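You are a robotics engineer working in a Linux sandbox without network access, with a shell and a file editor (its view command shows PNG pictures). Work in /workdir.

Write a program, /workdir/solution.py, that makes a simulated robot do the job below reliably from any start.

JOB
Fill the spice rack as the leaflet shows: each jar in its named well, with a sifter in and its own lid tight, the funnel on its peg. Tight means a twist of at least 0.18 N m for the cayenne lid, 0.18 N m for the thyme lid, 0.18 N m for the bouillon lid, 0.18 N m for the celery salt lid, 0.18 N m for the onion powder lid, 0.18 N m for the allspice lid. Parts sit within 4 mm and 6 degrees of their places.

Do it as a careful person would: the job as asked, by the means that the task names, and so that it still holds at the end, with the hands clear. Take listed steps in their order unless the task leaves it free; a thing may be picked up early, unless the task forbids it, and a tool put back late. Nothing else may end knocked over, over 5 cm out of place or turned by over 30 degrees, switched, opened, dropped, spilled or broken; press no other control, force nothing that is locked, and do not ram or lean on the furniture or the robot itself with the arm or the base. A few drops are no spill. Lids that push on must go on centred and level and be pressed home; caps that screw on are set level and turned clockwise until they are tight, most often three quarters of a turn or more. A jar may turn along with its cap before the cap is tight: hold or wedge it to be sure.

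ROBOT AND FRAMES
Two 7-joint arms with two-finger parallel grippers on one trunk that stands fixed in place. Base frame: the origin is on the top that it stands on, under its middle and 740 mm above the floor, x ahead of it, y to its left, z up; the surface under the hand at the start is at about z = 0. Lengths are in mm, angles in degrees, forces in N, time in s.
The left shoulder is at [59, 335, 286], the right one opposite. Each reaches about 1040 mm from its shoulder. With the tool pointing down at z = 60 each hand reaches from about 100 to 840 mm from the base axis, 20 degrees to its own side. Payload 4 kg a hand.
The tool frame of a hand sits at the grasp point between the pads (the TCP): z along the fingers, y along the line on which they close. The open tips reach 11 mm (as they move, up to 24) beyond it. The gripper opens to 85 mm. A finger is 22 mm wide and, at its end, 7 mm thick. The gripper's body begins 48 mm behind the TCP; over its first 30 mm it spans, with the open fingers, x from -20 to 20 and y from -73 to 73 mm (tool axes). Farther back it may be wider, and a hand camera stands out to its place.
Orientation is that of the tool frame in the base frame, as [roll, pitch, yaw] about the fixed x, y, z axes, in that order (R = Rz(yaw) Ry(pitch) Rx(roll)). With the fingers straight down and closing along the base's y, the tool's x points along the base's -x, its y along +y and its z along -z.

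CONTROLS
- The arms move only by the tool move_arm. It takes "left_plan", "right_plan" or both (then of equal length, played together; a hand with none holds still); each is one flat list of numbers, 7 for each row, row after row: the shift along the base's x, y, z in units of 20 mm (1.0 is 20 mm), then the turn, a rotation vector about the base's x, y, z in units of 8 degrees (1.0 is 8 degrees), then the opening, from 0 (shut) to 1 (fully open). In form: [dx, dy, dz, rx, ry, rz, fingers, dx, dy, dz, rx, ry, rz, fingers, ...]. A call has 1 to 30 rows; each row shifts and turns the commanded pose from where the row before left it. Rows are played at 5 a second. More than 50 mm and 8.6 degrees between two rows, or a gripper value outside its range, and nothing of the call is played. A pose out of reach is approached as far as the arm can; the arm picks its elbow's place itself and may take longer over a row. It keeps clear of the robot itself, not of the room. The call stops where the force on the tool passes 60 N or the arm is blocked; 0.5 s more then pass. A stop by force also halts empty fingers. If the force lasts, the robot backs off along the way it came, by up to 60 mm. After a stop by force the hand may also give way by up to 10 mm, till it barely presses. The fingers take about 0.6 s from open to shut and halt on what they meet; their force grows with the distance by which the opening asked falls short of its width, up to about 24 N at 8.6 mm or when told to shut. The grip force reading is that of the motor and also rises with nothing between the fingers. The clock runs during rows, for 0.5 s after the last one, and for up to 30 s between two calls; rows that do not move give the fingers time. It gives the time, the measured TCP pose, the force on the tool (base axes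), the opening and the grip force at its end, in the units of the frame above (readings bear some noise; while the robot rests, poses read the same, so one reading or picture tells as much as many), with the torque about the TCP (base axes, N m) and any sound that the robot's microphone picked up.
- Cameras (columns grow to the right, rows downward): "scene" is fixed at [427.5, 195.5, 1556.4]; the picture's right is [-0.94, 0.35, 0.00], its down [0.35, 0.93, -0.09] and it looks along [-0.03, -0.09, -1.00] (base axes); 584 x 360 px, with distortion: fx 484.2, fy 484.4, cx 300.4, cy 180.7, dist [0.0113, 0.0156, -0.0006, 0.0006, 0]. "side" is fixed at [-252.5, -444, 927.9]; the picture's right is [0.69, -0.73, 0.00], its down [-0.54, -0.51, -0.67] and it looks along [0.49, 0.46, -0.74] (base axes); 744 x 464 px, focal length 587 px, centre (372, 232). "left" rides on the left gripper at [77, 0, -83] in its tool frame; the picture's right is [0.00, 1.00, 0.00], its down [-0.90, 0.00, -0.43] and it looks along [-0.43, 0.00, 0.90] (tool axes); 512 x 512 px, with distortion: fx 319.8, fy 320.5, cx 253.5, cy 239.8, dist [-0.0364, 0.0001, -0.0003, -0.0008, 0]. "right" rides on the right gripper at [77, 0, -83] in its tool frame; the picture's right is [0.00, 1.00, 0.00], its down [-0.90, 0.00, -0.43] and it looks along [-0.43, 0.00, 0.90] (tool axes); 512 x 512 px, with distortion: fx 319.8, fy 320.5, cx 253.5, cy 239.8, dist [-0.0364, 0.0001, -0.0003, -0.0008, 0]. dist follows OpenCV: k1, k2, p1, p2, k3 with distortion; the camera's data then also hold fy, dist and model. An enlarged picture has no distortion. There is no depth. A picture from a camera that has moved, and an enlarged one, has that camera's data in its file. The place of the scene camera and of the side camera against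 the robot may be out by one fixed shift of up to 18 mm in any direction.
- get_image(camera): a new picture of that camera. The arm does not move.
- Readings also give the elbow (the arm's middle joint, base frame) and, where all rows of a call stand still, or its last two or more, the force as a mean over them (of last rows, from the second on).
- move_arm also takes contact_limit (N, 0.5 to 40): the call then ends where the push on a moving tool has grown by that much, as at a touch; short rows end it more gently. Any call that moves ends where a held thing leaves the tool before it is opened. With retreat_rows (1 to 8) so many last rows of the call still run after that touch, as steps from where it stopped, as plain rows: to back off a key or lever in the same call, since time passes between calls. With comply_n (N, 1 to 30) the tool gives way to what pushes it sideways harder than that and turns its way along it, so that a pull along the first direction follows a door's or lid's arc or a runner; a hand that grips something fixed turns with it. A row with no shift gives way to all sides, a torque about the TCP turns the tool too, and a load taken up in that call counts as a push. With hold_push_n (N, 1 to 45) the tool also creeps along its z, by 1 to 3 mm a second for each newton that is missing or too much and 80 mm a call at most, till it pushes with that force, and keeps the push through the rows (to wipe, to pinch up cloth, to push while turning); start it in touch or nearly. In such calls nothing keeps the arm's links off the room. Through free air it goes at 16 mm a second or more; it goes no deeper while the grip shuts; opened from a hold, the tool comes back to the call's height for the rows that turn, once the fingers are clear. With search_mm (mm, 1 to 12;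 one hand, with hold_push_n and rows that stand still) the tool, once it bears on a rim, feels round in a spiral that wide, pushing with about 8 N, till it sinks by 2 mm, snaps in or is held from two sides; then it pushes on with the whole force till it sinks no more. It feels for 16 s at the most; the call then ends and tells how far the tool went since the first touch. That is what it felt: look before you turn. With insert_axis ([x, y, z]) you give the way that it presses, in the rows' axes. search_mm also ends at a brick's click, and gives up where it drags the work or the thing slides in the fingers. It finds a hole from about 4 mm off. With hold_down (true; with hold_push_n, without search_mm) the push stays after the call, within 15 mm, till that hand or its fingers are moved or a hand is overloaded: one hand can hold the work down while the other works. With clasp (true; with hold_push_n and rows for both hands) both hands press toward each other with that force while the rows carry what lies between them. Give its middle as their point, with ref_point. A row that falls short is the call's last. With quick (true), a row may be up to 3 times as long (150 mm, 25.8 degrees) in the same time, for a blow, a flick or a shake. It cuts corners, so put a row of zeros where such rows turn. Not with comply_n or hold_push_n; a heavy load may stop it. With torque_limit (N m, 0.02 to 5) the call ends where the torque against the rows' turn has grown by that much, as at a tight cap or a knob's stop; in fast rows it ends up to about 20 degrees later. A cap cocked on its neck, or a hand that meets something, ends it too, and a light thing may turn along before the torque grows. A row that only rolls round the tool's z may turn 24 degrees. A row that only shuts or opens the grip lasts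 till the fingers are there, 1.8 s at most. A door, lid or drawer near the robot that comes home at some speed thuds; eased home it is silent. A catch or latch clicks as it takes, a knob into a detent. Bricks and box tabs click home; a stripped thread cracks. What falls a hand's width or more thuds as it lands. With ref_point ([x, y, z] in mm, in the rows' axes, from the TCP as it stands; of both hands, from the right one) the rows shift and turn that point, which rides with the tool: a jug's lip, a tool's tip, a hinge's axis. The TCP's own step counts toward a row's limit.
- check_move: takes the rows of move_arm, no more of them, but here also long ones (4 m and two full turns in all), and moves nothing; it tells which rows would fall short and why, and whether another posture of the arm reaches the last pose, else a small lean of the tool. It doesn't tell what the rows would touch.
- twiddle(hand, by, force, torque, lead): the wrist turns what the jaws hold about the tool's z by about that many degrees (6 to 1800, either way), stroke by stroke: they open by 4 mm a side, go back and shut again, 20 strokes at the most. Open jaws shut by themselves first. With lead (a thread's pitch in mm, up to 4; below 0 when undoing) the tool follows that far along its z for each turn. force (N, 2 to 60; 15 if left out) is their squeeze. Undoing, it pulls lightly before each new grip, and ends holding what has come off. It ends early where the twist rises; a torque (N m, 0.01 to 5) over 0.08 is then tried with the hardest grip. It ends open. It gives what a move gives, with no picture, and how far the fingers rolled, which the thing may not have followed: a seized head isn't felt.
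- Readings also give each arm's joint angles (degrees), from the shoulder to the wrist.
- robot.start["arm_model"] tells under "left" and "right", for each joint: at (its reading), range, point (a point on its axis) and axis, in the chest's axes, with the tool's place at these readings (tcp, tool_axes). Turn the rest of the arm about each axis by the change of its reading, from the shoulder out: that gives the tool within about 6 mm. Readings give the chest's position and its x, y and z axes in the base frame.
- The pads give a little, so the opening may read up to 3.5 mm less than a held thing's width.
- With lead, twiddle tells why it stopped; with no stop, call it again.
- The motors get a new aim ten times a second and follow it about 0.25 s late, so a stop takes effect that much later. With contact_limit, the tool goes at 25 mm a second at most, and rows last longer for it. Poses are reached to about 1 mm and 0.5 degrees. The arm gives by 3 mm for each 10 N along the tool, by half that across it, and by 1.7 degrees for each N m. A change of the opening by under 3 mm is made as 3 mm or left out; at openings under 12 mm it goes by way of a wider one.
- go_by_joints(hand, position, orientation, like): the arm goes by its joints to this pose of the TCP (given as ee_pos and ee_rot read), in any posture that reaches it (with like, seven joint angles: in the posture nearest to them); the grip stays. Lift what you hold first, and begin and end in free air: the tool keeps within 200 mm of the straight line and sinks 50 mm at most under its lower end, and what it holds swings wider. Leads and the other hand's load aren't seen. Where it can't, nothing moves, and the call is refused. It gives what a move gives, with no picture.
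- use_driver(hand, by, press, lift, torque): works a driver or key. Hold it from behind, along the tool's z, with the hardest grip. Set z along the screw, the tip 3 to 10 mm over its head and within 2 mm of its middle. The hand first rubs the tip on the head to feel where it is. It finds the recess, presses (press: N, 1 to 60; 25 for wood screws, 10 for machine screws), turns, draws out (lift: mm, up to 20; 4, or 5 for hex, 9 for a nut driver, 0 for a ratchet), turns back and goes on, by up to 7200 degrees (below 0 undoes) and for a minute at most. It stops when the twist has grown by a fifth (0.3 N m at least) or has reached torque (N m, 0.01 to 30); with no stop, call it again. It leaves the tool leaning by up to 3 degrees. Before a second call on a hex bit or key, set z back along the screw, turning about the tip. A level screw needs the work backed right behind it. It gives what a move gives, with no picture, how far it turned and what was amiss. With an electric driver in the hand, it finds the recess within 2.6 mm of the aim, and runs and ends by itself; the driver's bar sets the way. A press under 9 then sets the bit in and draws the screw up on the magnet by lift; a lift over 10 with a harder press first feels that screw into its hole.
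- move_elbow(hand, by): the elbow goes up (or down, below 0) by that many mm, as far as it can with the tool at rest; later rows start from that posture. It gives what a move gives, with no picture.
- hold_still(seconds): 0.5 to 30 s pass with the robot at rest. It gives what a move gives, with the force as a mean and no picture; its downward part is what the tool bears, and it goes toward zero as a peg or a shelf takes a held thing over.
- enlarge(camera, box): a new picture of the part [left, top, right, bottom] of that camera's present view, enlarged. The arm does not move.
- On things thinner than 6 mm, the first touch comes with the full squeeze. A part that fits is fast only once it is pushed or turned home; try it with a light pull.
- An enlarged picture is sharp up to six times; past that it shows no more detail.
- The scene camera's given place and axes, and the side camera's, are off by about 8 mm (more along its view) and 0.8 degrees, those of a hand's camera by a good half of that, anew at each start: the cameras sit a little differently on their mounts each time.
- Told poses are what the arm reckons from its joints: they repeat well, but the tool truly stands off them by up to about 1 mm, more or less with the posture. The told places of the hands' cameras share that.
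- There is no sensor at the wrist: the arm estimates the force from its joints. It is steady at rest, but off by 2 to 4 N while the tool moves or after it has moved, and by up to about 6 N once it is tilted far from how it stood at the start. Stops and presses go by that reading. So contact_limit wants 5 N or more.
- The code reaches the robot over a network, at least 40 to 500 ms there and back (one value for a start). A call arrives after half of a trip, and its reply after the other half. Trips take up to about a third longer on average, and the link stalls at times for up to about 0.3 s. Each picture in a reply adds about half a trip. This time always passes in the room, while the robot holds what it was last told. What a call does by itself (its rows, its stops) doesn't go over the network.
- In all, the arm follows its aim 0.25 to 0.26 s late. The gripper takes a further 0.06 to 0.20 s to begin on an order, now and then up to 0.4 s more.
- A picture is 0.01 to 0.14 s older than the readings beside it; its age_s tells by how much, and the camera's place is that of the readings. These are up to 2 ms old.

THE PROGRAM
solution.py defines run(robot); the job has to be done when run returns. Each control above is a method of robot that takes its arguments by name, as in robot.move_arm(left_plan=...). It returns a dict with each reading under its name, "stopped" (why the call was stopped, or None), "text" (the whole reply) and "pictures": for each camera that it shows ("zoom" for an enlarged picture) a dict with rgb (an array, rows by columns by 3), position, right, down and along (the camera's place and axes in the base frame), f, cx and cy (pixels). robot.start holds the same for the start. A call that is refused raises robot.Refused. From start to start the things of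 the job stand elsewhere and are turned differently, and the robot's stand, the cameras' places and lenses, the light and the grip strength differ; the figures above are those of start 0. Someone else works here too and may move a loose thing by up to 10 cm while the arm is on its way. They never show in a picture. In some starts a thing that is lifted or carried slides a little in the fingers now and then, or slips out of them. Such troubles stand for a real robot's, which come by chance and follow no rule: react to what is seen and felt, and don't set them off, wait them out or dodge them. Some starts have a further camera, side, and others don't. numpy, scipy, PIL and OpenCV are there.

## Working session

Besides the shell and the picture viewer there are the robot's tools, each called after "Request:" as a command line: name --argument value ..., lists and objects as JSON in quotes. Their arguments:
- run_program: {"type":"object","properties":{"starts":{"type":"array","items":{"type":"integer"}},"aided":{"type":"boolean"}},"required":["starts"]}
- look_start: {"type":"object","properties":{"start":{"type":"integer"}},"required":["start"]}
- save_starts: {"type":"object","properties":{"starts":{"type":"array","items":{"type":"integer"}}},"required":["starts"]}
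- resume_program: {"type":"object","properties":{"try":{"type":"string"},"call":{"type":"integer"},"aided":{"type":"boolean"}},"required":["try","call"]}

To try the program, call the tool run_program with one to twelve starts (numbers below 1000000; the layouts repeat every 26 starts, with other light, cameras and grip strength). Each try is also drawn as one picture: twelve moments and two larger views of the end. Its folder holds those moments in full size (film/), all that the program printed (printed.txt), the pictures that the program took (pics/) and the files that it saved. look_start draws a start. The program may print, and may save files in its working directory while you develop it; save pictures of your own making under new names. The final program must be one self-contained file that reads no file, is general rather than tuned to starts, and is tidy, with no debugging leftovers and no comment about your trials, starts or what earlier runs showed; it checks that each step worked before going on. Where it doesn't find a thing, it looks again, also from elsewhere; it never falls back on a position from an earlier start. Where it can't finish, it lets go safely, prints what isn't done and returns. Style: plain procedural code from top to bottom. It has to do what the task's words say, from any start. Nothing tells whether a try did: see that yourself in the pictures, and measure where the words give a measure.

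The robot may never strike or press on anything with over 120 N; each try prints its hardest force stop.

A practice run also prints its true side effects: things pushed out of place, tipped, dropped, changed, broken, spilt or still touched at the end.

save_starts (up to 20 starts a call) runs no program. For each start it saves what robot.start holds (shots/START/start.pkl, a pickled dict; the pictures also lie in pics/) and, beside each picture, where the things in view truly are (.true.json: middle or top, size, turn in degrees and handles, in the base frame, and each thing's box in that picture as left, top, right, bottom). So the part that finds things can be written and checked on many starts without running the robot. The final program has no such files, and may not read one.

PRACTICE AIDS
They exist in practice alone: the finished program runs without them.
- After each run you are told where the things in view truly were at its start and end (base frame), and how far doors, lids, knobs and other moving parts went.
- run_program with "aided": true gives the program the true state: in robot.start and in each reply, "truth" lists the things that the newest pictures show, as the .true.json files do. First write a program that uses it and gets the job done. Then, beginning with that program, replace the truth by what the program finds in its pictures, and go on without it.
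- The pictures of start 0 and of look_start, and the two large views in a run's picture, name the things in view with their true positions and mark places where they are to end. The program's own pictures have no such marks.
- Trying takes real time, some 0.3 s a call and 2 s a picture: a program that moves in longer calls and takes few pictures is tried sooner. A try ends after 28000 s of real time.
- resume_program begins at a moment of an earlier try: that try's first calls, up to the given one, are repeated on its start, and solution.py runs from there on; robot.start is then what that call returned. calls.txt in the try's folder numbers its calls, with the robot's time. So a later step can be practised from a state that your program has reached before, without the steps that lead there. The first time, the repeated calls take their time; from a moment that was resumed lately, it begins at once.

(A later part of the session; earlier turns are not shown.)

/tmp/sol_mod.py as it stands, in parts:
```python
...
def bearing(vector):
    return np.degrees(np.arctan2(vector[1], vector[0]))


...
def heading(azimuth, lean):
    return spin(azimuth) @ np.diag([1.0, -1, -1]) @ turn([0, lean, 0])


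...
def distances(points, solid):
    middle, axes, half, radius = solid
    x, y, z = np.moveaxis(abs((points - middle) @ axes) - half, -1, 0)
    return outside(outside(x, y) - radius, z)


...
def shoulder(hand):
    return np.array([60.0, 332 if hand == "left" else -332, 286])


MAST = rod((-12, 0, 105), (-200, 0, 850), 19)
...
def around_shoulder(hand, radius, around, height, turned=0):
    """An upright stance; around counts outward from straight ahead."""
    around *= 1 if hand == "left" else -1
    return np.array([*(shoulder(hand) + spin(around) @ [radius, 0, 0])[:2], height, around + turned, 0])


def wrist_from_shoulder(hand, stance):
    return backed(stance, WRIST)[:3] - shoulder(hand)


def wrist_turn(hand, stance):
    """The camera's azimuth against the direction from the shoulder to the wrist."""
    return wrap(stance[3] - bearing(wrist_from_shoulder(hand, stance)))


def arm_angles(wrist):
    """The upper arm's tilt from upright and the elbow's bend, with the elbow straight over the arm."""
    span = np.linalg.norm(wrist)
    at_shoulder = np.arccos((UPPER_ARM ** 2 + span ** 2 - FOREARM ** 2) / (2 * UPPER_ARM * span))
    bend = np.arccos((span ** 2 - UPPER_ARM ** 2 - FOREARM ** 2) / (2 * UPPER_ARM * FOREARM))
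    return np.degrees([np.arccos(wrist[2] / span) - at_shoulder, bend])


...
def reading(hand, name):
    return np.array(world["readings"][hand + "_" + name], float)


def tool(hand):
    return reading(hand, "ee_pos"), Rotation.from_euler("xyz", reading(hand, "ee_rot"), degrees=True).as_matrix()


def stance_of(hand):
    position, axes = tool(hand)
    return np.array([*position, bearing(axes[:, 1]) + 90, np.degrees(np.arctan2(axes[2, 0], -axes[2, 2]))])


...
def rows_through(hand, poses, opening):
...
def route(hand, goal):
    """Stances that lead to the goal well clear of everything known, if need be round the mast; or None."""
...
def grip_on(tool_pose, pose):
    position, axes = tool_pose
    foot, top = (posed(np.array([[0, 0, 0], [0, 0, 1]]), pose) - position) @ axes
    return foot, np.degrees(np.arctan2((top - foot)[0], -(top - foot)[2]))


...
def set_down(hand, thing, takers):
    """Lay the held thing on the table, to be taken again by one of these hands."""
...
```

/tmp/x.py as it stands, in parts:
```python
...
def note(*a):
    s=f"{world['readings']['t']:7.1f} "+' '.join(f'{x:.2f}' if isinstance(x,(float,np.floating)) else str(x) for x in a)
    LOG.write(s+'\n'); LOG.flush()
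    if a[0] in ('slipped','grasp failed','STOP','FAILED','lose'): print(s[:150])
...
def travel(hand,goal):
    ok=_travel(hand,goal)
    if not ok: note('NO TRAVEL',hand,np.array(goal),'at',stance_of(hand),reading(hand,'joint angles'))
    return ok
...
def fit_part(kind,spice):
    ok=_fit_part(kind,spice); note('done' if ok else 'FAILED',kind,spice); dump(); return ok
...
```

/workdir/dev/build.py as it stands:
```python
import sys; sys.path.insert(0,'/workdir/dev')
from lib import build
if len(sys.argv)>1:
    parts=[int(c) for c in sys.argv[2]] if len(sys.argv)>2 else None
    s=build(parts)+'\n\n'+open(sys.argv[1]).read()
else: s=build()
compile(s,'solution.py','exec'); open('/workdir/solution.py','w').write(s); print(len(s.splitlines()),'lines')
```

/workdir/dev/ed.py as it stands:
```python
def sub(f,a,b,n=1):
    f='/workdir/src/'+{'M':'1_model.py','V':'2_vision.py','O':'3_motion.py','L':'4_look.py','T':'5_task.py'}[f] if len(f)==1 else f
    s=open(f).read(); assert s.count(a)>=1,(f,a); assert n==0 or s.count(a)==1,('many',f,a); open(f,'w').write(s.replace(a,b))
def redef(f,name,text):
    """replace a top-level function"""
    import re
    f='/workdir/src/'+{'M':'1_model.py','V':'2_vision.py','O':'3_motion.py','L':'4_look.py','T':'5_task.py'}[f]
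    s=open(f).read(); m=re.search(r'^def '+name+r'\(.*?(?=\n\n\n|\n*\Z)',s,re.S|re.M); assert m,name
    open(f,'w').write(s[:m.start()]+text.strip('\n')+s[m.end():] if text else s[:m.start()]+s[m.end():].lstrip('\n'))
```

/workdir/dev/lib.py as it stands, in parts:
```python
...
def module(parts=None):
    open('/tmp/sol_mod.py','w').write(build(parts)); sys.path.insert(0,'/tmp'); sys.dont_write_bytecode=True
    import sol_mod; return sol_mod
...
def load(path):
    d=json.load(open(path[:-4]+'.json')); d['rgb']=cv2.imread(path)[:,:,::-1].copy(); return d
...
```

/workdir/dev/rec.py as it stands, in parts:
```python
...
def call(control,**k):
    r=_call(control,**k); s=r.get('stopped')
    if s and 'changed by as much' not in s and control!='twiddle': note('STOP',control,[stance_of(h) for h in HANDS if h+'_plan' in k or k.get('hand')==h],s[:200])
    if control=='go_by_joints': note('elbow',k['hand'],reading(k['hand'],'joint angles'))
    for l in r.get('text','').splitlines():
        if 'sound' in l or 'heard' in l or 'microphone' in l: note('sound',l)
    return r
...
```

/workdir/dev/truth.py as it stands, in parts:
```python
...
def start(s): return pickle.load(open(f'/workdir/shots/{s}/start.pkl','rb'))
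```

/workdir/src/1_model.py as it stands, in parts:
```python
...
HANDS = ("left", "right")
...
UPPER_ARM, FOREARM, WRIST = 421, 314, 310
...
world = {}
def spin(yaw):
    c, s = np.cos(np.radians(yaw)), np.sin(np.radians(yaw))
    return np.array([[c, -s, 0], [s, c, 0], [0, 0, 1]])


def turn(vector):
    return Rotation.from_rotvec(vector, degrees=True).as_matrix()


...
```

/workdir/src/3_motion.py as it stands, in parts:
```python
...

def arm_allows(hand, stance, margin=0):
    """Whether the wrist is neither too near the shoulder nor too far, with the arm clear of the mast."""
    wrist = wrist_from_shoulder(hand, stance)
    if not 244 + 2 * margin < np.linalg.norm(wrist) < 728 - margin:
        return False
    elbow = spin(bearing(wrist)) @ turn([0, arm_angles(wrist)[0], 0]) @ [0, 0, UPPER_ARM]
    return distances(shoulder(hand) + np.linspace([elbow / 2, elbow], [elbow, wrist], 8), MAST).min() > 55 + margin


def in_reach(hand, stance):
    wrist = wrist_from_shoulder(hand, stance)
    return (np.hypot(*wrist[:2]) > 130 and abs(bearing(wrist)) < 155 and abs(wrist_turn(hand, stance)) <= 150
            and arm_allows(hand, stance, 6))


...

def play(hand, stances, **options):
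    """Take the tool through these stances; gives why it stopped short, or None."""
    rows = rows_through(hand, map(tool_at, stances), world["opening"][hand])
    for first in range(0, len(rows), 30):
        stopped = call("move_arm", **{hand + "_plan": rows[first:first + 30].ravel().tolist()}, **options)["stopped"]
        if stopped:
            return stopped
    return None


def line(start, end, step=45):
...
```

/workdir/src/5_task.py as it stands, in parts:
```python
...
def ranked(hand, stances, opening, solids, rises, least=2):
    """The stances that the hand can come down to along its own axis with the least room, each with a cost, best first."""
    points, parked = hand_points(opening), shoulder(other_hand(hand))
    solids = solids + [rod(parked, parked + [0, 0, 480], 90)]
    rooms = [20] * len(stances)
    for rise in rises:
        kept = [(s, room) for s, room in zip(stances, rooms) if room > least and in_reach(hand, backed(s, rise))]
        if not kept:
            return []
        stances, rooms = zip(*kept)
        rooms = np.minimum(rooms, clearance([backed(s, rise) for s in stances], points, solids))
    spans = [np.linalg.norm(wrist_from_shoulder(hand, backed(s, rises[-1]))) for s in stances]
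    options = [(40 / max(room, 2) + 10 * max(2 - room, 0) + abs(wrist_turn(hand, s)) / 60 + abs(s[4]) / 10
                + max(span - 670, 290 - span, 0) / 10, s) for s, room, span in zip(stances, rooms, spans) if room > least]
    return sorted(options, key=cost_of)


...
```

```bash
cd /workdir/dev; ls -t | head -50; grep -l resume *.py
```

```text
t22.py
anom.py
t21.py
t10.py
mockdrop.py
diag.py
t20.py
layouts.pkl
mklayouts.py
lg.sh
pv.py
drop2.py
t17.py
t16.py
t15.py
mocktask.py
t14.py
t13.py
t12.py
t11.py
rec.py
e5.py
e4.py
e3.py
t8.py
e2.py
t9.py
e1.py
t7.py
runs.py
nb.py
fliptest.py
ed.py
t5.py
droptest.py
t6.py
t4.py
t3.py
t2.py
t1.py
m3.py
eval_runs.py
m2.py
m1.py
exp7.py
mk.sh
exp6.py
eval_rack.py
exp5.py
exp4.py
```

```bash
cd /workdir; sed -n 176,215p runs/028_start24/calls.txt; cat dev/drop2.py; cat dev/mockdrop.py | head -150
```

```text
176 360.8 s move_arm
177 363.5 s move_arm
178 365.7 s go_by_joints
179 365.8 s get_image
180 369.4 s move_arm
181 369.5 s get_image
182 371.9 s move_arm
183 373.5 s move_arm
184 374.7 s move_arm
185 386.3 s move_arm
186 387.0 s move_arm
187 388.0 s move_arm
188 389.9 s move_arm
189 391.9 s move_arm
190 394.1 s move_arm
191 397.7 s move_arm
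192 401.6 s move_arm
193 402.4 s move_arm
194 403.2 s move_arm
195 404.1 s move_arm
196 404.9 s move_arm
197 405.7 s move_arm
198 406.6 s move_arm
199 407.4 s move_arm
200 408.2 s move_arm
201 409.1 s move_arm
202 410.0 s move_arm
203 410.8 s move_arm
204 411.6 s move_arm
205 412.5 s move_arm
206 413.4 s move_arm
207 414.3 s move_arm
208 415.6 s move_arm
209 416.5 s move_arm
210 417.3 s move_arm
211 418.2 s move_arm
212 419.1 s move_arm
213 419.8 s move_arm
214 420.6 s move_arm
215 421.5 s move_arm

RNG=np.random.default_rng(); DROPS=[0]
_put_in=put_in; ARMED=[False]; DROPPED=set()
def put_in(hand,thing,spice):
    key=(thing['kind'],spice)
    ARMED[0]=key not in DROPPED and RNG.random()<{'jar':.2,'sifter':.35,'lid':.35,'funnel':.6}[thing['kind']]
    DROPPED.add(key)
    return _put_in(hand,thing,spice)
_play=play
def play(hand,stances,**o):
    if not(ARMED[0] and held(hand) and len(stances)>3): return _play(hand,stances,**o)
    ARMED[0]=False; th=held(hand)
    rows=rows_through(hand,map(tool_at,stances),0); n=int(np.clip(RNG.uniform(.25,1.1)*len(rows),3,len(rows)))
    rows=rows[:n]; rows[-2:,6]=(GRIPS[th['kind']][2]+14)/85
    for f in range(0,n,30): call('move_arm',**{hand+'_plan':rows[f:f+30].ravel().tolist()})
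    call('hold_still',seconds=1); set_fingers(hand,0)
    note('DROP',th['kind'],th['spice'],stance_of(hand)); return 'dropped'
_sn=snapshot; LAST=[None]
def snapshot(hand):
    v=_sn(hand); T=[(t['name'],np.round(t['centre']).tolist(),t.get('tilt')) for t in world['readings'].get('truth',[])]
    REC[-1]['truth']=world['readings'].get('truth'); return v
# mockdrop.py first count [v]: random fallen things, perfect sight; or "mockdrop.py whole n n n" for whole jobs
from lib import *
from mock import Mock
import time,copy,collections
S=module();np.set_printoptions(precision=0,suppress=True,linewidth=200)
W=S.world;verbose='v' in sys.argv; LAY=pickle.load(open('/workdir/dev/layouts.pkl','rb')); N=collections.Counter()
def note(*a):
    if verbose: print('  ',W['readings']['t'],*a)
    if a[0] in ('take','stuck'): N[a[0]]+=1
S.note=note
def bearings(n):
    L=copy.deepcopy(LAY[n]);S.first_views();W.update(rack=L['rack'],leaflet=L['leaflet'],things=[dict(t,hand=None,seat=None,last_seen=t['pose'][:3]) for t in L['things']])
    W['ground']=[t['pose'][:2] for t in W['things']]; return True
S.snapshot=lambda h:None; S.take_note=lambda *v:None; S.locate=lambda v,t:t['pose']; S.look_for=lambda *a,**k:None; S.complete_the_list=lambda *a:None
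S.look_again=lambda h,t:None; S.sits=lambda h,t:True; S.holds=lambda h,k:True
S.take_aim=lambda h,t,sp:S.seat_pose(t['kind'],sp)
def insert(h,t,seat,az,n): S.slide(h,S.holding_stance(t['grip'],seat,az));return True
S.insert=insert
def tighten(h,l):
    s=S.stance_of(h);S.set_fingers(h,60);S.slide(h,s-[0,0,5,60,0]);return True
S.tighten=tighten
_t=S.travel
def travel(h,g):
    ok=_t(h,g)
    if not ok: N['no travel']+=1; note('NO TRAVEL',h,np.array(g),'from',S.stance_of(h),S.held(h) and S.held(h)['kind'])
    return ok
S.travel=travel
_s=S.set_down
def set_down(h,t,*tk):
    p=t['pose'].copy();_s(h,t,*tk);N['relay']+=1;note('relay',h,t['kind'],t['spice'],p,'->',t['pose'],t['hand'])
S.set_down=set_down
_r=S.reading; CL=[None]
def reading(h,n):
    if n=='grip_width' and CL[0]: return np.array(CL[0])
    if n=='grip_width' and S.held(h): return np.array(S.GRIPS[S.held(h)['kind']][2])
    return _r(h,n)
_c=S.close_on
def close_on(h,t,*a):
    CL[0]=S.GRIPS[t['kind']][2]; r=_c(h,t,*a); CL[0]=None; return r
S.close_on=close_on; S.reading=reading
STEPS=[("jar",s) for s in S.SPICES]+[("sifter",s) for s in S.SPICES]+[("lid",s) for s in S.LID_ORDER]+[("funnel",None)]
def setup(n):
    m=Mock(n); S.get_bearings=lambda:bearings(n) and False
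    import io,contextlib
    with contextlib.redirect_stdout(io.StringIO()): S.run(m)
    return m
def seat_steps(k):
    for kind,sp in STEPS[:k]:
        t=next(t for t in W['things'] if S.is_loose(t) and S.is_like(t,S.sort_for(kind,sp))); t.update(seat=(kind,sp),pose=S.seat_pose(kind,sp)-[0,0,5*(kind=='lid'),0,0,0])
def case(seed):
    rng=np.random.default_rng(seed); n=int(rng.integers(26)); k=int(rng.integers(19)); m=setup(n); seat_steps(k); kind,sp=STEPS[k]
    t=next(t for t in W['things'] if S.is_loose(t) and S.is_like(t,S.sort_for(kind,sp))); others=S.without(W['things'],t)
    if kind=='sifter':
        for o in others:
            if o['kind']=='sifter' and S.is_loose(o): o['spice']='other'
    solids=S.fixtures()+[S.thing_solid(o) for o in others]; seat=S.seat_pose(kind,sp)
    for _ in range(3000):
        p=t['pose'][:2]+(seat-t['pose'])[:2]*min(rng.uniform(0,1.3),1)+rng.normal(0,rng.choice([40,70,130]),2)
        if 'rack' in sys.argv: p=S.placed([rng.uniform(-170,170),rng.uniform(-110,100),0],W['rack'])[:2]
        z=max([0]+[s[0][2]+s[2][2] for s in S.rack_solids(W['rack'])[:3] if S.distances(np.array([*p,s[0][2]]),s)<0])
        pitch=rng.choice({'jar':[0,90,90,90],'sifter':[0,180,S.LYING['sifter']],'lid':[0,180,90],'funnel':[0,113,113]}[kind])
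        pose=S.resting(kind,np.array([*p,z]),pitch,rng.uniform(0,360)); pts=S.posed(S.body_points(kind),pose)+[0,0,.5]
        inner=np.vstack([pts,(pts+pts.mean(0))/2])
        if p[0]>-60 and min(S.distances(inner,s).min() for s in solids)>0: break
    t['pose']=pose; N.clear(); t0=time.time(); r0=m.r['t']
    ok=S.fit_part(kind,sp); rel=(np.array([*p,0])-[*W['rack'][:2],0])@S.spin(W['rack'][2])
    if not ok or verbose or N['take']>4 or time.time()-t0>25: print(seed,'OK' if ok else 'FAIL','layout',n,kind,sp,'at',p,'z',z,'pitch',pitch,'yaw',round(pose[5]),'rack frame',rel[:2],dict(N),'t',round(m.r['t']-r0),'cpu',round(time.time()-t0),flush=True)
    return ok,N['take']
if __name__=='__main__':
    if sys.argv[1]=='whole':
        for n in [int(a) for a in sys.argv[2:] if a.isdigit()]:
            t=time.time();m=Mock(n);N.clear();S.get_bearings=lambda:bearings(n);print('== layout',n,end=' ');S.run(m);print('      t',m.r['t'],dict(N),'cpu',round(time.time()-t),flush=True)
    else:
        a,c=int(sys.argv[1]),int(sys.argv[2]); r=np.array([case(s) for s in range(a,a+c)]); print('ok',r[:,0].sum(),'of',c,'mean takes',r[:,1].mean().round(2))
```

```bash
cd /workdir/dev; cat > res1.py <<'EOF'

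_c2=call
def call(control,**k):
    r=_c2(control,**k)
    if control in('move_arm','go_by_joints','move_elbow'):
        n=len(k.get('left_plan',k.get('right_plan',[])))//7
        note('CALL',control,n,'|',' / '.join(l for l in r.get('text',str(r)).splitlines() if not l.startswith(('left_','right_','chest','t:')))[:400],stance_of('left'),reading('left','joint angles'))
    return r
def run(robot):
    R=pickle.load(open('/workdir/runs/028_start24/rec.pkl','rb')); e=R['rec'][48]
    world.update(robot=robot, readings=dict(robot.start), opening={'left':0,'right':85}, hand='left', wood=R['wood'], mount=R['mount'], calibrated=True,
                 rack=e['rack'], leaflet=R['leaflet'], things=e['things'], misses=[], failed=[], ground=[t['pose'][:2] for t in R['rec'][30]['things']])
    t=next(t for t in world['things'] if t['kind']=='jar' and t['spice']=='onion powder')
    p,a=tool('left'); o,l=grip_on((p-[0,0,20],a),t['pose']); t.update(hand='left',grip=(o*[1,0,1],l))
    g=np.array([342.5,407.8,54.9,90,-29.8]); r=route('left',g)
    for s in r: note('  ',s,bearing(wrist_from_shoulder('left',s)),wrist_turn('left',s))
    travel('left',g)
    travel('left',g)
EOF
cat rec.py res1.py > /tmp/x.py; cd ..; python3 dev/build.py /tmp/x.py
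```

```text
2036 lines
```

Request:
resume_program --try "028_start24" --call 184 --aided true

```text
start 24: the program ran to its end; ended at 385 s after 5 calls; force stops 0; side effects: sr onion powder is still touched; picture: runs/029_start24/film.png
truly, at the start (base frame, mm): spice rack middle [422.0, 172.0, 31.0], turned -85.0 degrees; cayenne jar middle [425.0, 538.0, 41.0], turned 47.0 degrees; jar sifter middle [164.0, 391.0, 8.0], turned 45.0 degrees; thyme jar middle [439.0, 399.0, 41.0], turned -81.0 degrees; jar sifter middle [238.0, 276.0, 8.0], turned 153.0 degrees; bouillon jar middle [263.0, 461.0, 41.0], turned -159.0 degrees; jar sifter middle [133.0, 120.0, 8.0], turned -157.0 degrees; celery salt jar middle [280.0, 189.0, 41.0], turned -164.0 degrees; jar sifter middle [182.0, -219.0, 8.0], turned 73.0 degrees; onion powder jar middle [183.0, 204.0, 41.0], turned 53.0 degrees; jar sifter middle [188.0, 21.0, 8.0], turned 69.0 degrees; allspice jar middle [157.0, 583.0, 41.0], turned -50.0 degrees; jar sifter middle [364.0, -310.0, 8.0], turned 68.0 degrees; spice funnel middle [269.0, 82.0, 25.0], turned -84.0 degrees; cayenne lid middle [484.0, -281.0, 11.0], turned 9.0 degrees; thyme lid middle [203.0, -103.0, 11.0], turned 145.0 degrees
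truly, at the end (base frame, mm): spice rack middle [422.0, 171.0, 31.0], turned -86.0 degrees; cayenne jar middle [463.0, 276.0, 85.0], turned 5.0 degrees; jar sifter middle [164.0, 391.0, 8.0], turned 45.0 degrees; thyme jar middle [469.0, 207.0, 85.0], turned -176.0 degrees; jar sifter middle [238.0, 276.0, 8.0], turned 153.0 degrees; bouillon jar middle [474.0, 138.0, 85.0], turned -176.0 degrees; jar sifter middle [133.0, 120.0, 8.0], turned -157.0 degrees; celery salt jar middle [280.0, 189.0, 41.0], turned -164.0 degrees; jar sifter middle [182.0, -219.0, 8.0], turned 73.0 degrees; onion powder jar middle [-235.0, 138.0, 392.0], turned -138.0 degrees; jar sifter middle [188.0, 21.0, 8.0], turned 69.0 degrees; allspice jar middle [395.0, 131.0, 53.0], turned -86.0 degrees; jar sifter middle [364.0, -310.0, 8.0], turned 68.0 degrees; spice funnel middle [269.0, 82.0, 25.0], turned -84.0 degrees; cayenne lid middle [484.0, -281.0, 11.0], turned 9.0 degrees; thyme lid middle [203.0, -103.0, 11.0], turned 145.0 degrees
```

```bash
cd /workdir; cat runs/029_start24/log.txt | cut -c1-600
```

```text
  374.7    [-21.2 211.7  91.7 189.  -29.9] -148.32 -22.73
  374.7    [-41.9 208.5 128.2 189.  -29.9] -149.90 -21.15
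  374.7    [-62.7 205.2 164.6 189.  -29.9] -151.28 -19.77
  374.7    [-83.4 201.9 201.1 189.  -29.9] -152.50 -18.55
  374.7    [-104.1  198.7  237.6  189.   -29.9] -153.58 -17.47
  374.7    [-124.8  195.4  274.1  189.   -29.9] -154.55 -16.50
  374.7    [-145.6  192.2  310.6  189.   -29.9] -155.41 -15.63
  374.7    [-166.3  188.9  347.   189.   -29.9] -156.20 -14.85
  374.7    [-187.   185.6  383.5  189.   -29.9] -156.91 -14.14
  374.7    [-207.7  182.4  420.   189.   -29.9] -157.55 -13.50
  374.7    [-166.5  203.9  420.  -169.5  -29.9] -157.55 -11.93
  374.7    [-125.2  225.4  420.  -167.9  -29.9] -157.55 -10.35
  374.7    [ -84.1  247.1  420.  -166.3  -29.9] -157.55 -8.72
  374.7    [ -43.   269.   420.  -164.6  -29.9] -157.55 -7.02
  374.7    [  -2.1  291.2  420.  -162.8  -29.9] -157.55 -5.21
  374.7    [  29.1  305.8  420.  -157.8  -29.9] -154.08 -3.74
  374.7    [  46.6  314.2  420.  -149.8  -29.9] -146.97 -2.83
  374.7    [  50.2  316.8  420.  -141.8  -29.9] -139.82 -1.95
  374.7    [  49.5  316.5  420.  -133.8  -29.9] -132.72 -1.04
  374.7    [  48.7  315.7  420.  -125.7  -29.9] -125.62 -0.12
  374.7    [  48.   314.4  420.  -117.7  -29.9] -118.52 0.79
  374.7    [  47.4  312.6  420.  -109.7  -29.9] -111.42 1.71
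  374.7    [  47.2  310.4  420.  -101.7  -29.9] -104.32 2.63
  374.7    [ 47.3 307.9 420.  -93.7 -29.9] -97.21 3.54
  374.7    [ 47.9 305.  420.  -85.7 -29.9] -90.12 4.47
  374.7    [ 49.1 301.9 420.  -77.6 -29.9] -83.01 5.38
  374.7    [ 50.9 298.6 420.  -69.6 -29.9] -75.91 6.30
  374.7    [ 53.4 295.3 420.  -61.6 -29.9] -68.82 7.22
  374.7    [ 56.7 292.2 420.  -53.6 -29.9] -61.71 8.13
  374.7    [ 60.6 289.2 420.  -45.6 -29.9] -54.62 9.06
  374.7    [ 65.3 286.7 420.  -37.5 -29.8] -47.51 9.96
  374.7    [ 70.6 284.7 420.  -29.5 -29.8] -40.41 10.88
  374.7    [ 76.6 283.4 420.  -21.5 -29.8] -33.31 11.80
  374.7    [ 83.1 282.8 420.  -13.5 -29.8] -26.21 12.71
  374.7    [ 90.  283.1 420.   -5.5 -29.8] -19.12 13.64
  374.7    [ 97.2 284.5 420.    2.5 -29.8] -12.00 14.55
  374.7    [104.6 286.9 420.   10.6 -29.8] -4.91 15.47
  374.7    [111.9 290.5 420.   18.6 -29.8] 2.19 16.38
  374.7    [119.  295.2 420.   26.6 -29.8] 9.29 17.30
  374.7    [125.8 301.1 420.   34.6 -29.8] 16.39 18.22
  374.7    [132.  308.2 420.   42.6 -29.8] 23.50 19.13
  374.7    [137.5 316.3 420.   50.6 -29.8] 30.58 20.06
  374.7    [141.9 325.6 420.   58.7 -29.8] 37.70 20.97
  374.7    [146.4 337.  420.   66.7 -29.8] 44.82 21.86
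  374.7    [158.8 361.4 420.   74.7 -29.8] 51.94 22.77
  374.7    [174.3 394.1 420.   81.2 -29.8] 57.24 23.92
  374.7    [202.7 431.  420.   82.8 -29.8] 57.24 25.54
  374.7    [230.9 468.  420.   84.3 -29.8] 57.24 27.07
  374.7    [259.  505.1 420.   85.8 -29.8] 57.24 28.54
  374.7    [286.9 542.3 420.   87.2 -29.8] 57.24 29.97
  374.7    [314.7 579.6 420.   88.6 -29.8] 57.24 31.37
  374.7    [342.5 616.9 420.   90.  -29.8] 57.24 32.76
  374.7    [342.5 596.  383.5  90.  -29.8] 55.95 34.05
  374.7    [342.5 575.1 347.   90.  -29.8] 54.57 35.43
  374.7    [342.5 554.2 310.5  90.  -29.8] 53.10 36.90
  374.7    [342.5 533.3 274.   90.  -29.8] 51.51 38.49
  374.7    [342.5 512.3 237.4  90.  -29.8] 49.81 40.19
  374.7    [342.5 491.4 200.9  90.  -29.8] 47.98 42.02
  374.7    [342.5 470.5 164.4  90.  -29.8] 46.01 43.99
  374.7    [342.5 449.6 127.9  90.  -29.8] 43.88 46.12
  374.7    [342.5 428.7  91.4  90.  -29.8] 41.60 48.40
  374.7    [342.5 407.8  54.9  90.  -29.8] 39.13 50.87
  380.4 CALL move_arm 30 | left hand out of reach, approached as far as the arm can: row 10 (row 10: joint 1, 6 at its end (1 is at the shoulder); short by 10.0 mm and 0.0 degrees) / left joints allow a turn about the tool's z of: [150.0, -200.0] [-202.   182.9  412.   188.8  -29.8] [174.1  19.   25.3  72.9   3.4 117.4  24.1]
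  381.2 CALL move_arm 30 | left hand out of reach, approached as far as the arm can: row 1 (row 1: joint 1, 6 at its end (1 is at the shoulder); short by 4.0 mm and 6.0 degrees) / left joints allow a turn about the tool's z of: [150.0, -190.0] [-199.5  182.9  412.1  191.   -29.6] [173.6  18.8  25.7  73.2   2.7 117.5  22.6]
  382.3 CALL move_arm 2 | left joints allow a turn about the tool's z of: [190.0, -200.0] [-199.5  141.4  338.7  190.9  -29.6] [158.9  21.9  10.7  80.9   6.3 105.3  21.3]
  382.3 NO TRAVEL left [342.5 407.8  54.9  90.  -29.8] at [-199.5  141.4  338.7  190.9  -29.6] [158.9  21.9  10.7  80.9   6.3 105.3  21.3]
  384.1 CALL move_arm 30 | left hand out of reach, approached as far as the arm can: row 3 (row 3: joint 6 at its end (1 is at the shoulder); short by 21.0 mm and 1.0 degrees) / left joints allow a turn about the tool's z of: [150.0, -200.0] [-233.5  135.2  403.2  190.5  -28.5] [167.4  25.4  24.3  64.6   3.2 117.6  27.2]
  384.9 CALL move_arm 25 | left hand out of reach, approached as far as the arm can: row 1 (row 1: joint 6 at its end (1 is at the shoulder); short by 3.0 mm and 4.0 degrees) / left joints allow a turn about the tool's z of: [150.0, -200.0] [-230.4  139.6  404.7  194.2  -27.5] [167.2  24.3  24.9  65.4   1.8 117.4  24. ]
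  384.9 NO TRAVEL left [342.5 407.8  54.9  90.  -29.8] at [-230.4  139.6  404.7  194.2  -27.5] [167.2  24.3  24.9  65.4   1.8 117.4  24. ]
```

```bash
cd /workdir/dev; cat mock.py | head -80; cat ed.py; python3 - <<'EOF'
import pickle
s=pickle.load(open('/workdir/shots/0/start.pkl','rb'))
for j in s['arm_model']['left']['joints'] if 'joints' in s['arm_model']['left'] else s['arm_model']['left']: print(j)
EOF
grep -h -B2 "found no way" ../runs/026_start24/log.txt ../runs/028_start1/log.txt | cut -c1-200
```

```text
"""kinematic stand-in for the robot, to shake out the planning code"""
import numpy as np, pickle, copy
from scipy.spatial.transform import Rotation as Rot
def wrap(a): return (a+180)%360-180
class Mock:
    class Refused(Exception): pass
    def __init__(s,n):
        s.start=pickle.load(open(f'/workdir/shots/{n}/start.pkl','rb')); s.r={k:v for k,v in s.start.items() if k!='pictures'}; s.calls=0; s.log=[]
    def _arm(s,h):
        p=np.array(s.r[h+'_ee_pos']);R=Rot.from_euler('xyz',s.r[h+'_ee_rot'],degrees=True).as_matrix()
        S=np.array([60,332 if h=='left' else -332,286.]);w=p-310*R[:,2]-S;d=np.linalg.norm(w)
        a=np.arctan2(w[2],np.hypot(*w[:2]))+np.arccos(np.clip((421**2+d*d-314**2)/(2*421*d),-1,1));th=np.arctan2(w[1],w[0])
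        s.r[h+'_elbow']=(S+421*np.array([np.cos(a)*np.cos(th),np.cos(a)*np.sin(th),np.sin(a)])).tolist()
        rel=np.degrees(np.arctan2(R[1,1],R[0,1]))+90-np.degrees(th);sg=-1 if h=='left' else 1
        j=list(s.r[h+'_joint angles']);j[6]+=wrap(sg*rel-j[6]);j[2]=0;s.r[h+'_joint angles']=j
        if abs(j[6])>178 or not 240<d<735: print('MOCK limit',h,round(j[6]),round(d),p.round())
    def move_arm(s,left_plan=None,right_plan=None,**k):
        s.calls+=1
        for h,pl in(('left',left_plan),('right',right_plan)):
            if pl is None: continue
            rows=np.array(pl).reshape(-1,7);assert 1<=len(rows)<=30
            for r in rows:
                assert np.linalg.norm(r[:3])<=2.5 and np.linalg.norm(r[3:6])*8<=(8.6 if np.hypot(*r[3:5])>1e-3 else 24) and 0<=r[6]<=1,r
                s.r[h+'_ee_pos']=(np.array(s.r[h+'_ee_pos'])+20*r[:3]).tolist()
                s.r[h+'_ee_rot']=(Rot.from_rotvec(8*r[3:6],degrees=True)*Rot.from_euler('xyz',s.r[h+'_ee_rot'],degrees=True)).as_euler('xyz',degrees=True).tolist()
                s.r[h+'_grip_width']=85*r[6];s._arm(h)
        s.r['t']=round(s.r['t']+len(rows)*.2+.7,1);return dict(s.r,pictures={})
    def __getattr__(s,n):
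        def f(**k):
            s.calls+=1;return dict(s.r,pictures={k.get('camera'):s.start['pictures'].get(k.get('camera'))})
        return f
if __name__=='__main__':
    import runpy,sys,time;t=time.time();m=Mock(int(sys.argv[1]));runpy.run_path('/workdir/solution.py')['run'](m);print(m.calls,'calls',time.time()-t)
def sub(f,a,b,n=1):
    f='/workdir/src/'+{'M':'1_model.py','V':'2_vision.py','O':'3_motion.py','L':'4_look.py','T':'5_task.py'}[f] if len(f)==1 else f
    s=open(f).read(); assert s.count(a)>=1,(f,a); assert n==0 or s.count(a)==1,('many',f,a); open(f,'w').write(s.replace(a,b))
def redef(f,name,text):
    """replace a top-level function"""
    import re
    f='/workdir/src/'+{'M':'1_model.py','V':'2_vision.py','O':'3_motion.py','L':'4_look.py','T':'5_task.py'}[f]
    s=open(f).read(); m=re.search(r'^def '+name+r'\(.*?(?=\n\n\n|\n*\Z)',s,re.S|re.M); assert m,name
    open(f,'w').write(s[:m.start()]+text.strip('\n')+s[m.end():] if text else s[:m.start()]+s[m.end():].lstrip('\n'))
at
range
point
axis
slides
tcp
tool_axes
  919.3 done lid bouillon
  919.3 take lid thyme left [ 203.2 -103.6   32.5  289.7    0. ] 62 [ 203.2 -103.6    0.     0.     0.     0. ]
  922.7 STOP go_by_joints [array([ 202.4, -103.9,  141.8,  -70.8,   -0.2])] refused: it found no way there; nothing moved
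--
  993.1 take sifter allspice right [148.5 144.5  32.1 436.2   0. ] 54 [148.5 144.5   0.    0.    0.    0. ]
  999.7 elbow left [-32.9   3.9  -0.9  96.3  -0.3  79.9  -3.5]
 1011.1 STOP go_by_joints [array([149.2, 145.1, 142.3,  76.1,  -0.3])] refused: it found no way there; nothing moved
--
 1034.5 done sifter allspice
 1034.5 take sifter onion powder right [264.8 211.   32.1 361.2   0. ] 54 [264.8 211.    0.    0.    0.    0. ]
 1038.7 STOP go_by_joints [array([266.1, 210.4, 142.3,   1.2,   0. ])] refused: it found no way there; nothing moved
```

```bash
cd /workdir/dev; python3 - <<'EOF'
import pickle
s=pickle.load(open('/workdir/shots/0/start.pkl','rb'))
print(s['arm_model']['left']['range'])
from ed import *
redef('O','arm_allows','''
def arm_allows(hand, stance, margin=0):
    """Whether the arm's joints allow a stance, with the arm clear of the mast."""
    wrist = wrist_from_shoulder(hand, stance)
    if not 244 + 2 * margin < np.linalg.norm(wrist) < 728 - margin or abs(bearing(wrist)) > 161 - margin:
        return False
    elbow = spin(bearing(wrist)) @ turn([0, arm_angles(wrist)[0], 0]) @ [0, 0, UPPER_ARM]
    wrist_bend = np.degrees(np.arccos(np.clip((wrist - elbow) @ heading(*stance[3:])[:, 2] / FOREARM, -1, 1)))
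    links = shoulder(hand) + np.linspace([elbow / 2, elbow], [elbow, wrist], 8)
    return wrist_bend < 114 - margin / 2 and distances(links, MAST).min() > 55 + margin
''')
redef('O','in_reach','''
def in_reach(hand, stance):
    return (np.hypot(*wrist_from_shoulder(hand, stance)[:2]) > 130 and abs(wrist_turn(hand, stance)) <= 150
            and arm_allows(hand, stance, 6))
''')
redef('O','play','''
def play(hand, stances, **options):
    """Take the tool through these stances; gives why it stopped short, or None."""
    rows = rows_through(hand, map(tool_at, stances), world["opening"][hand])
    for first in range(0, len(rows), 30):
        reply = call("move_arm", **{hand + "_plan": rows[first:first + 30].ravel().tolist()}, **options)
        if reply["stopped"] or "out of reach" in reply["text"]:
            return reply["stopped"] or "out of reach"
    return None
''')
sub('rec.py',"    if control=='go_by_joints': note(","    if 'out of reach' in r.get('text',''): note('STOP',control,[(stance_of(h),reading(h,'joint angles')) for h in HANDS if h+'_plan' in k],[l for l in r['text'].splitlines() if 'out of reach' in l][0][:200])\n    if control=='go_by_joints': note(")
sub('mock.py',"        if abs(j[6])>178 or not 240<d<735: print('MOCK limit',h,round(j[6]),round(d),p.round())",
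"        j6=np.degrees(np.arccos(np.clip((w+S-np.array(s.r[h+'_elbow']))@R[:,2]/314,-1,1)))\n        if abs(j[6])>178 or not 240<d<735 or j6>117 or abs(th)>2.9: print('MOCK limit',h,round(j[6]),round(d),round(j6),round(np.degrees(th)),p.round())")
EOF
cd ..; python3 dev/build.py; cd dev; cat lib.py | head -20; cat > t23.py <<'EOF'
from lib import *
S=module(); np.set_printoptions(precision=0,suppress=True,linewidth=200)
for z in (260,330,380,420,480):
    print(z,[(r,S.in_reach('left',S.around_shoulder('left',r,20,z))) for r in (140,170,200,240,320,400,480,560)])
EOF
python3 t23.py
```

```text
[[-175.0, 175.0], [-126.0, 126.0], [-175.0, 175.0], [2.0, 145.0], [-175.0, 175.0], [-117.0, 117.0], [-175.0, 175.0]]
1970 lines
import sys,glob,json,pickle,types
def build(parts=None):
    return ''.join(open(f).read() for f in sorted(glob.glob('/workdir/src/[0-9]_*.py')) if parts is None or int(f.split('/')[-1][0]) in parts)
def module(parts=None):
    open('/tmp/sol_mod.py','w').write(build(parts)); sys.path.insert(0,'/tmp'); sys.dont_write_bytecode=True
    import sol_mod; return sol_mod
import numpy as np, cv2
CAM_R=np.array([[0,1,0],[-.9035,0,-.4286],[-.4286,0,.9035]]).T
def tool_of(pic):
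    A=np.array([pic['right'],pic['down'],pic['along']]).T; R=A@CAM_R.T
    return np.array(pic['position'])-R@[77,0,-83],R
def load(path):
    d=json.load(open(path[:-4]+'.json')); d['rgb']=cv2.imread(path)[:,:,::-1].copy(); return d
def draw(S,view,items,scale=1):
    im=np.clip(view['rgb'],0,255).astype(np.uint8)[:,:,::-1].copy()
    im=cv2.resize(im,None,fx=scale,fy=scale,interpolation=cv2.INTER_CUBIC)
    for score,kind,spice,pose in items:
        pose=S.standing(pose) if len(pose)==3 else pose; c=S.camera_from(view,pose)
        sh={'jar':lambda:S.jar_outline(c),'lid':lambda:S.lid_outline(c,'red'),'sifter':lambda:S.sifter_outline(c),'funnel':S.funnel_outline,'rack':S.rack_outline}[kind]()
        uv=(S.project(view,S.posed(sh[:,0],pose))+.5)*scale-.5
260 [(140, np.True_), (170, np.True_), (200, np.True_), (240, np.True_), (320, np.True_), (400, np.True_), (480, np.True_), (560, np.True_)]
330 [(140, np.True_), (170, np.True_), (200, np.True_), (240, np.True_), (320, np.True_), (400, np.True_), (480, np.True_), (560, np.True_)]
380 [(140, np.True_), (170, np.True_), (200, np.True_), (240, np.True_), (320, np.True_), (400, np.True_), (480, np.True_), (560, np.True_)]
420 [(140, np.True_), (170, np.True_), (200, np.True_), (240, np.True_), (320, np.True_), (400, np.True_), (480, np.True_), (560, np.False_)]
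480 [(140, np.True_), (170, np.True_), (200, np.True_), (240, np.True_), (320, np.True_), (400, np.True_), (480, np.False_), (560, False)]
```

```bash
cd /workdir/dev; (timeout 560 python3 mockdrop.py whole $(seq 0 25) > /tmp/w.txt 2>&1 &) ; timeout 560 python3 mockdrop.py 0 150 > /tmp/d.txt 2>&1; cat /tmp/w.txt | paste - - | cut -c1-160; cat /tmp/d.txt | cut -c1-200
```

```text
== layout 0 The rack is filled.	      t 389.8 {'take': 21, 'relay': 2} cpu 12
== layout 1 The rack is filled.	      t 438.8 {'relay': 5, 'take': 23} cpu 15
== layout 2 The rack is filled.	      t 396.9 {'take': 23, 'relay': 4} cpu 14
== layout 3 The rack is filled.	      t 406.8 {'take': 21, 'relay': 2} cpu 13
== layout 4 The rack is filled.	      t 467.4 {'take': 24, 'relay': 5} cpu 17
== layout 5 The rack is filled.	      t 391.1 {'take': 21, 'relay': 2} cpu 13
== layout 6 The rack is filled.	      t 435.7 {'take': 22, 'relay': 3} cpu 13
== layout 7 The rack is filled.	      t 408.2 {'take': 22, 'relay': 3} cpu 13
== layout 8 MOCK limit right 179 521 80 1 [ 434. -328.  340.]	The rack is filled.
      t 403.7 {'take': 22, 'relay': 3} cpu 11	== layout 9 MOCK limit left 182 511 80 2 [418. 347. 340.]
The rack is filled.	      t 386.6 {'take': 21, 'relay': 2} cpu 12
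== layout 10 The rack is filled.	      t 380.5 {'take': 21, 'relay': 2} cpu 10
== layout 11 The rack is filled.	      t 382.3 {'take': 21, 'relay': 2} cpu 10
== layout 12 The rack is filled.	      t 433.4 {'take': 23, 'relay': 4} cpu 15
== layout 13 The rack is filled.	      t 440.5 {'take': 22, 'relay': 3} cpu 12
== layout 14 The rack is filled.	      t 420.8 {'take': 22, 'relay': 3} cpu 11
== layout 15 The rack is filled.	      t 388.0 {'take': 20, 'relay': 1} cpu 9
== layout 16 The rack is filled.	      t 409.1 {'take': 22, 'relay': 3} cpu 10
== layout 17 The rack is filled.	      t 426.8 {'take': 21, 'relay': 2} cpu 7
== layout 18 The rack is filled.	      t 451.7 {'take': 23, 'relay': 4} cpu 15
== layout 19 The rack is filled.	      t 426.7 {'take': 21, 'relay': 2} cpu 11
== layout 20 The rack is filled.	      t 482.1 {'take': 22, 'relay': 3} cpu 13
== layout 21 MOCK limit right 185 502 80 -5 [ 405. -363.  340.]	MOCK limit right 179 499 81 1 [ 392. -327.  356.]
The rack is filled.	      t 411.3 {'take': 22, 'relay': 3} cpu 10
== layout 22 The rack is filled.	      t 446.0 {'take': 23, 'relay': 4} cpu 11
== layout 23 The rack is filled.	      t 452.8 {'take': 23, 'relay': 4} cpu 13
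== layout 24 The rack is filled.	      t 473.1 {'take': 22, 'relay': 3} cpu 9
== layout 25 The rack is filled.	      t 409.0 {'take': 22, 'relay': 3} cpu 14
ok 150 of 150 mean takes 2.13
```

```bash
cd /workdir/dev; cat > res1.py <<'EOF'

def run(robot):
    R=pickle.load(open('/workdir/runs/028_start24/rec.pkl','rb')); e=R['rec'][48]
    world.update(robot=robot, readings=dict(robot.start), opening={'left':0,'right':85}, hand='left', wood=R['wood'], mount=R['mount'], calibrated=True,
                 rack=e['rack'], leaflet=R['leaflet'], things=e['things'], misses=[], failed=[], ground=[t['pose'][:2] for t in R['rec'][30]['things']])
    t=next(t for t in world['things'] if t['kind']=='jar' and t['spice']=='onion powder')
    p,a=tool('left'); o,l=grip_on((p-[0,0,20],a),t['pose']); t.update(hand='left',grip=(o*[1,0,1],l))
    g=np.array([342.5,407.8,54.9,90,-29.8]); r=route('left',g)
    for s in (r or [])[::3]: note('  ',s,bearing(wrist_from_shoulder('left',s)),wrist_turn('left',s))
    set_down('left',t,{'left':0})
    fit_part('jar','onion powder')
EOF
cat rec.py res1.py > /tmp/x.py; cd ..; python3 dev/build.py /tmp/x.py
```

```text
2031 lines
```

Request:
resume_program --try "028_start24" --call 184 --aided true

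```text
start 24: the program ran to its end; ended at 463 s after 41 calls; force stops 0; side effects: none; picture: runs/030_start24/film.png
truly, at the start (base frame, mm): spice rack middle [422.0, 172.0, 31.0], turned -85.0 degrees; cayenne jar middle [425.0, 538.0, 41.0], turned 47.0 degrees; jar sifter middle [164.0, 391.0, 8.0], turned 45.0 degrees; thyme jar middle [439.0, 399.0, 41.0], turned -81.0 degrees; jar sifter middle [238.0, 276.0, 8.0], turned 153.0 degrees; bouillon jar middle [263.0, 461.0, 41.0], turned -159.0 degrees; jar sifter middle [133.0, 120.0, 8.0], turned -157.0 degrees; celery salt jar middle [280.0, 189.0, 41.0], turned -164.0 degrees; jar sifter middle [182.0, -219.0, 8.0], turned 73.0 degrees; onion powder jar middle [183.0, 204.0, 41.0], turned 53.0 degrees; jar sifter middle [188.0, 21.0, 8.0], turned 69.0 degrees; allspice jar middle [157.0, 583.0, 41.0], turned -50.0 degrees; jar sifter middle [364.0, -310.0, 8.0], turned 68.0 degrees; spice funnel middle [269.0, 82.0, 25.0], turned -84.0 degrees; cayenne lid middle [484.0, -281.0, 11.0], turned 9.0 degrees; thyme lid middle [203.0, -103.0, 11.0], turned 145.0 degrees
truly, at the end (base frame, mm): spice rack middle [422.0, 171.0, 31.0], turned -86.0 degrees; cayenne jar middle [463.0, 276.0, 85.0], turned 5.0 degrees; jar sifter middle [164.0, 391.0, 8.0], turned 45.0 degrees; thyme jar middle [469.0, 207.0, 85.0], turned -176.0 degrees; jar sifter middle [238.0, 276.0, 8.0], turned 153.0 degrees; bouillon jar middle [474.0, 138.0, 85.0], turned -176.0 degrees; jar sifter middle [133.0, 120.0, 8.0], turned -157.0 degrees; celery salt jar middle [280.0, 189.0, 41.0], turned -164.0 degrees; jar sifter middle [182.0, -219.0, 8.0], turned 73.0 degrees; onion powder jar middle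 [390.0, 201.0, 53.0], turned -85.0 degrees; jar sifter middle [188.0, 21.0, 8.0], turned 69.0 degrees; allspice jar middle [395.0, 131.0, 53.0], turned -86.0 degrees; jar sifter middle [364.0, -310.0, 8.0], turned 68.0 degrees; spice funnel middle [269.0, 82.0, 25.0], turned -84.0 degrees; cayenne lid middle [484.0, -281.0, 11.0], turned 9.0 degrees; thyme lid middle [203.0, -103.0, 11.0], turned 145.0 degrees
  391.6 lose jar onion powder [362.3 433.6]
```

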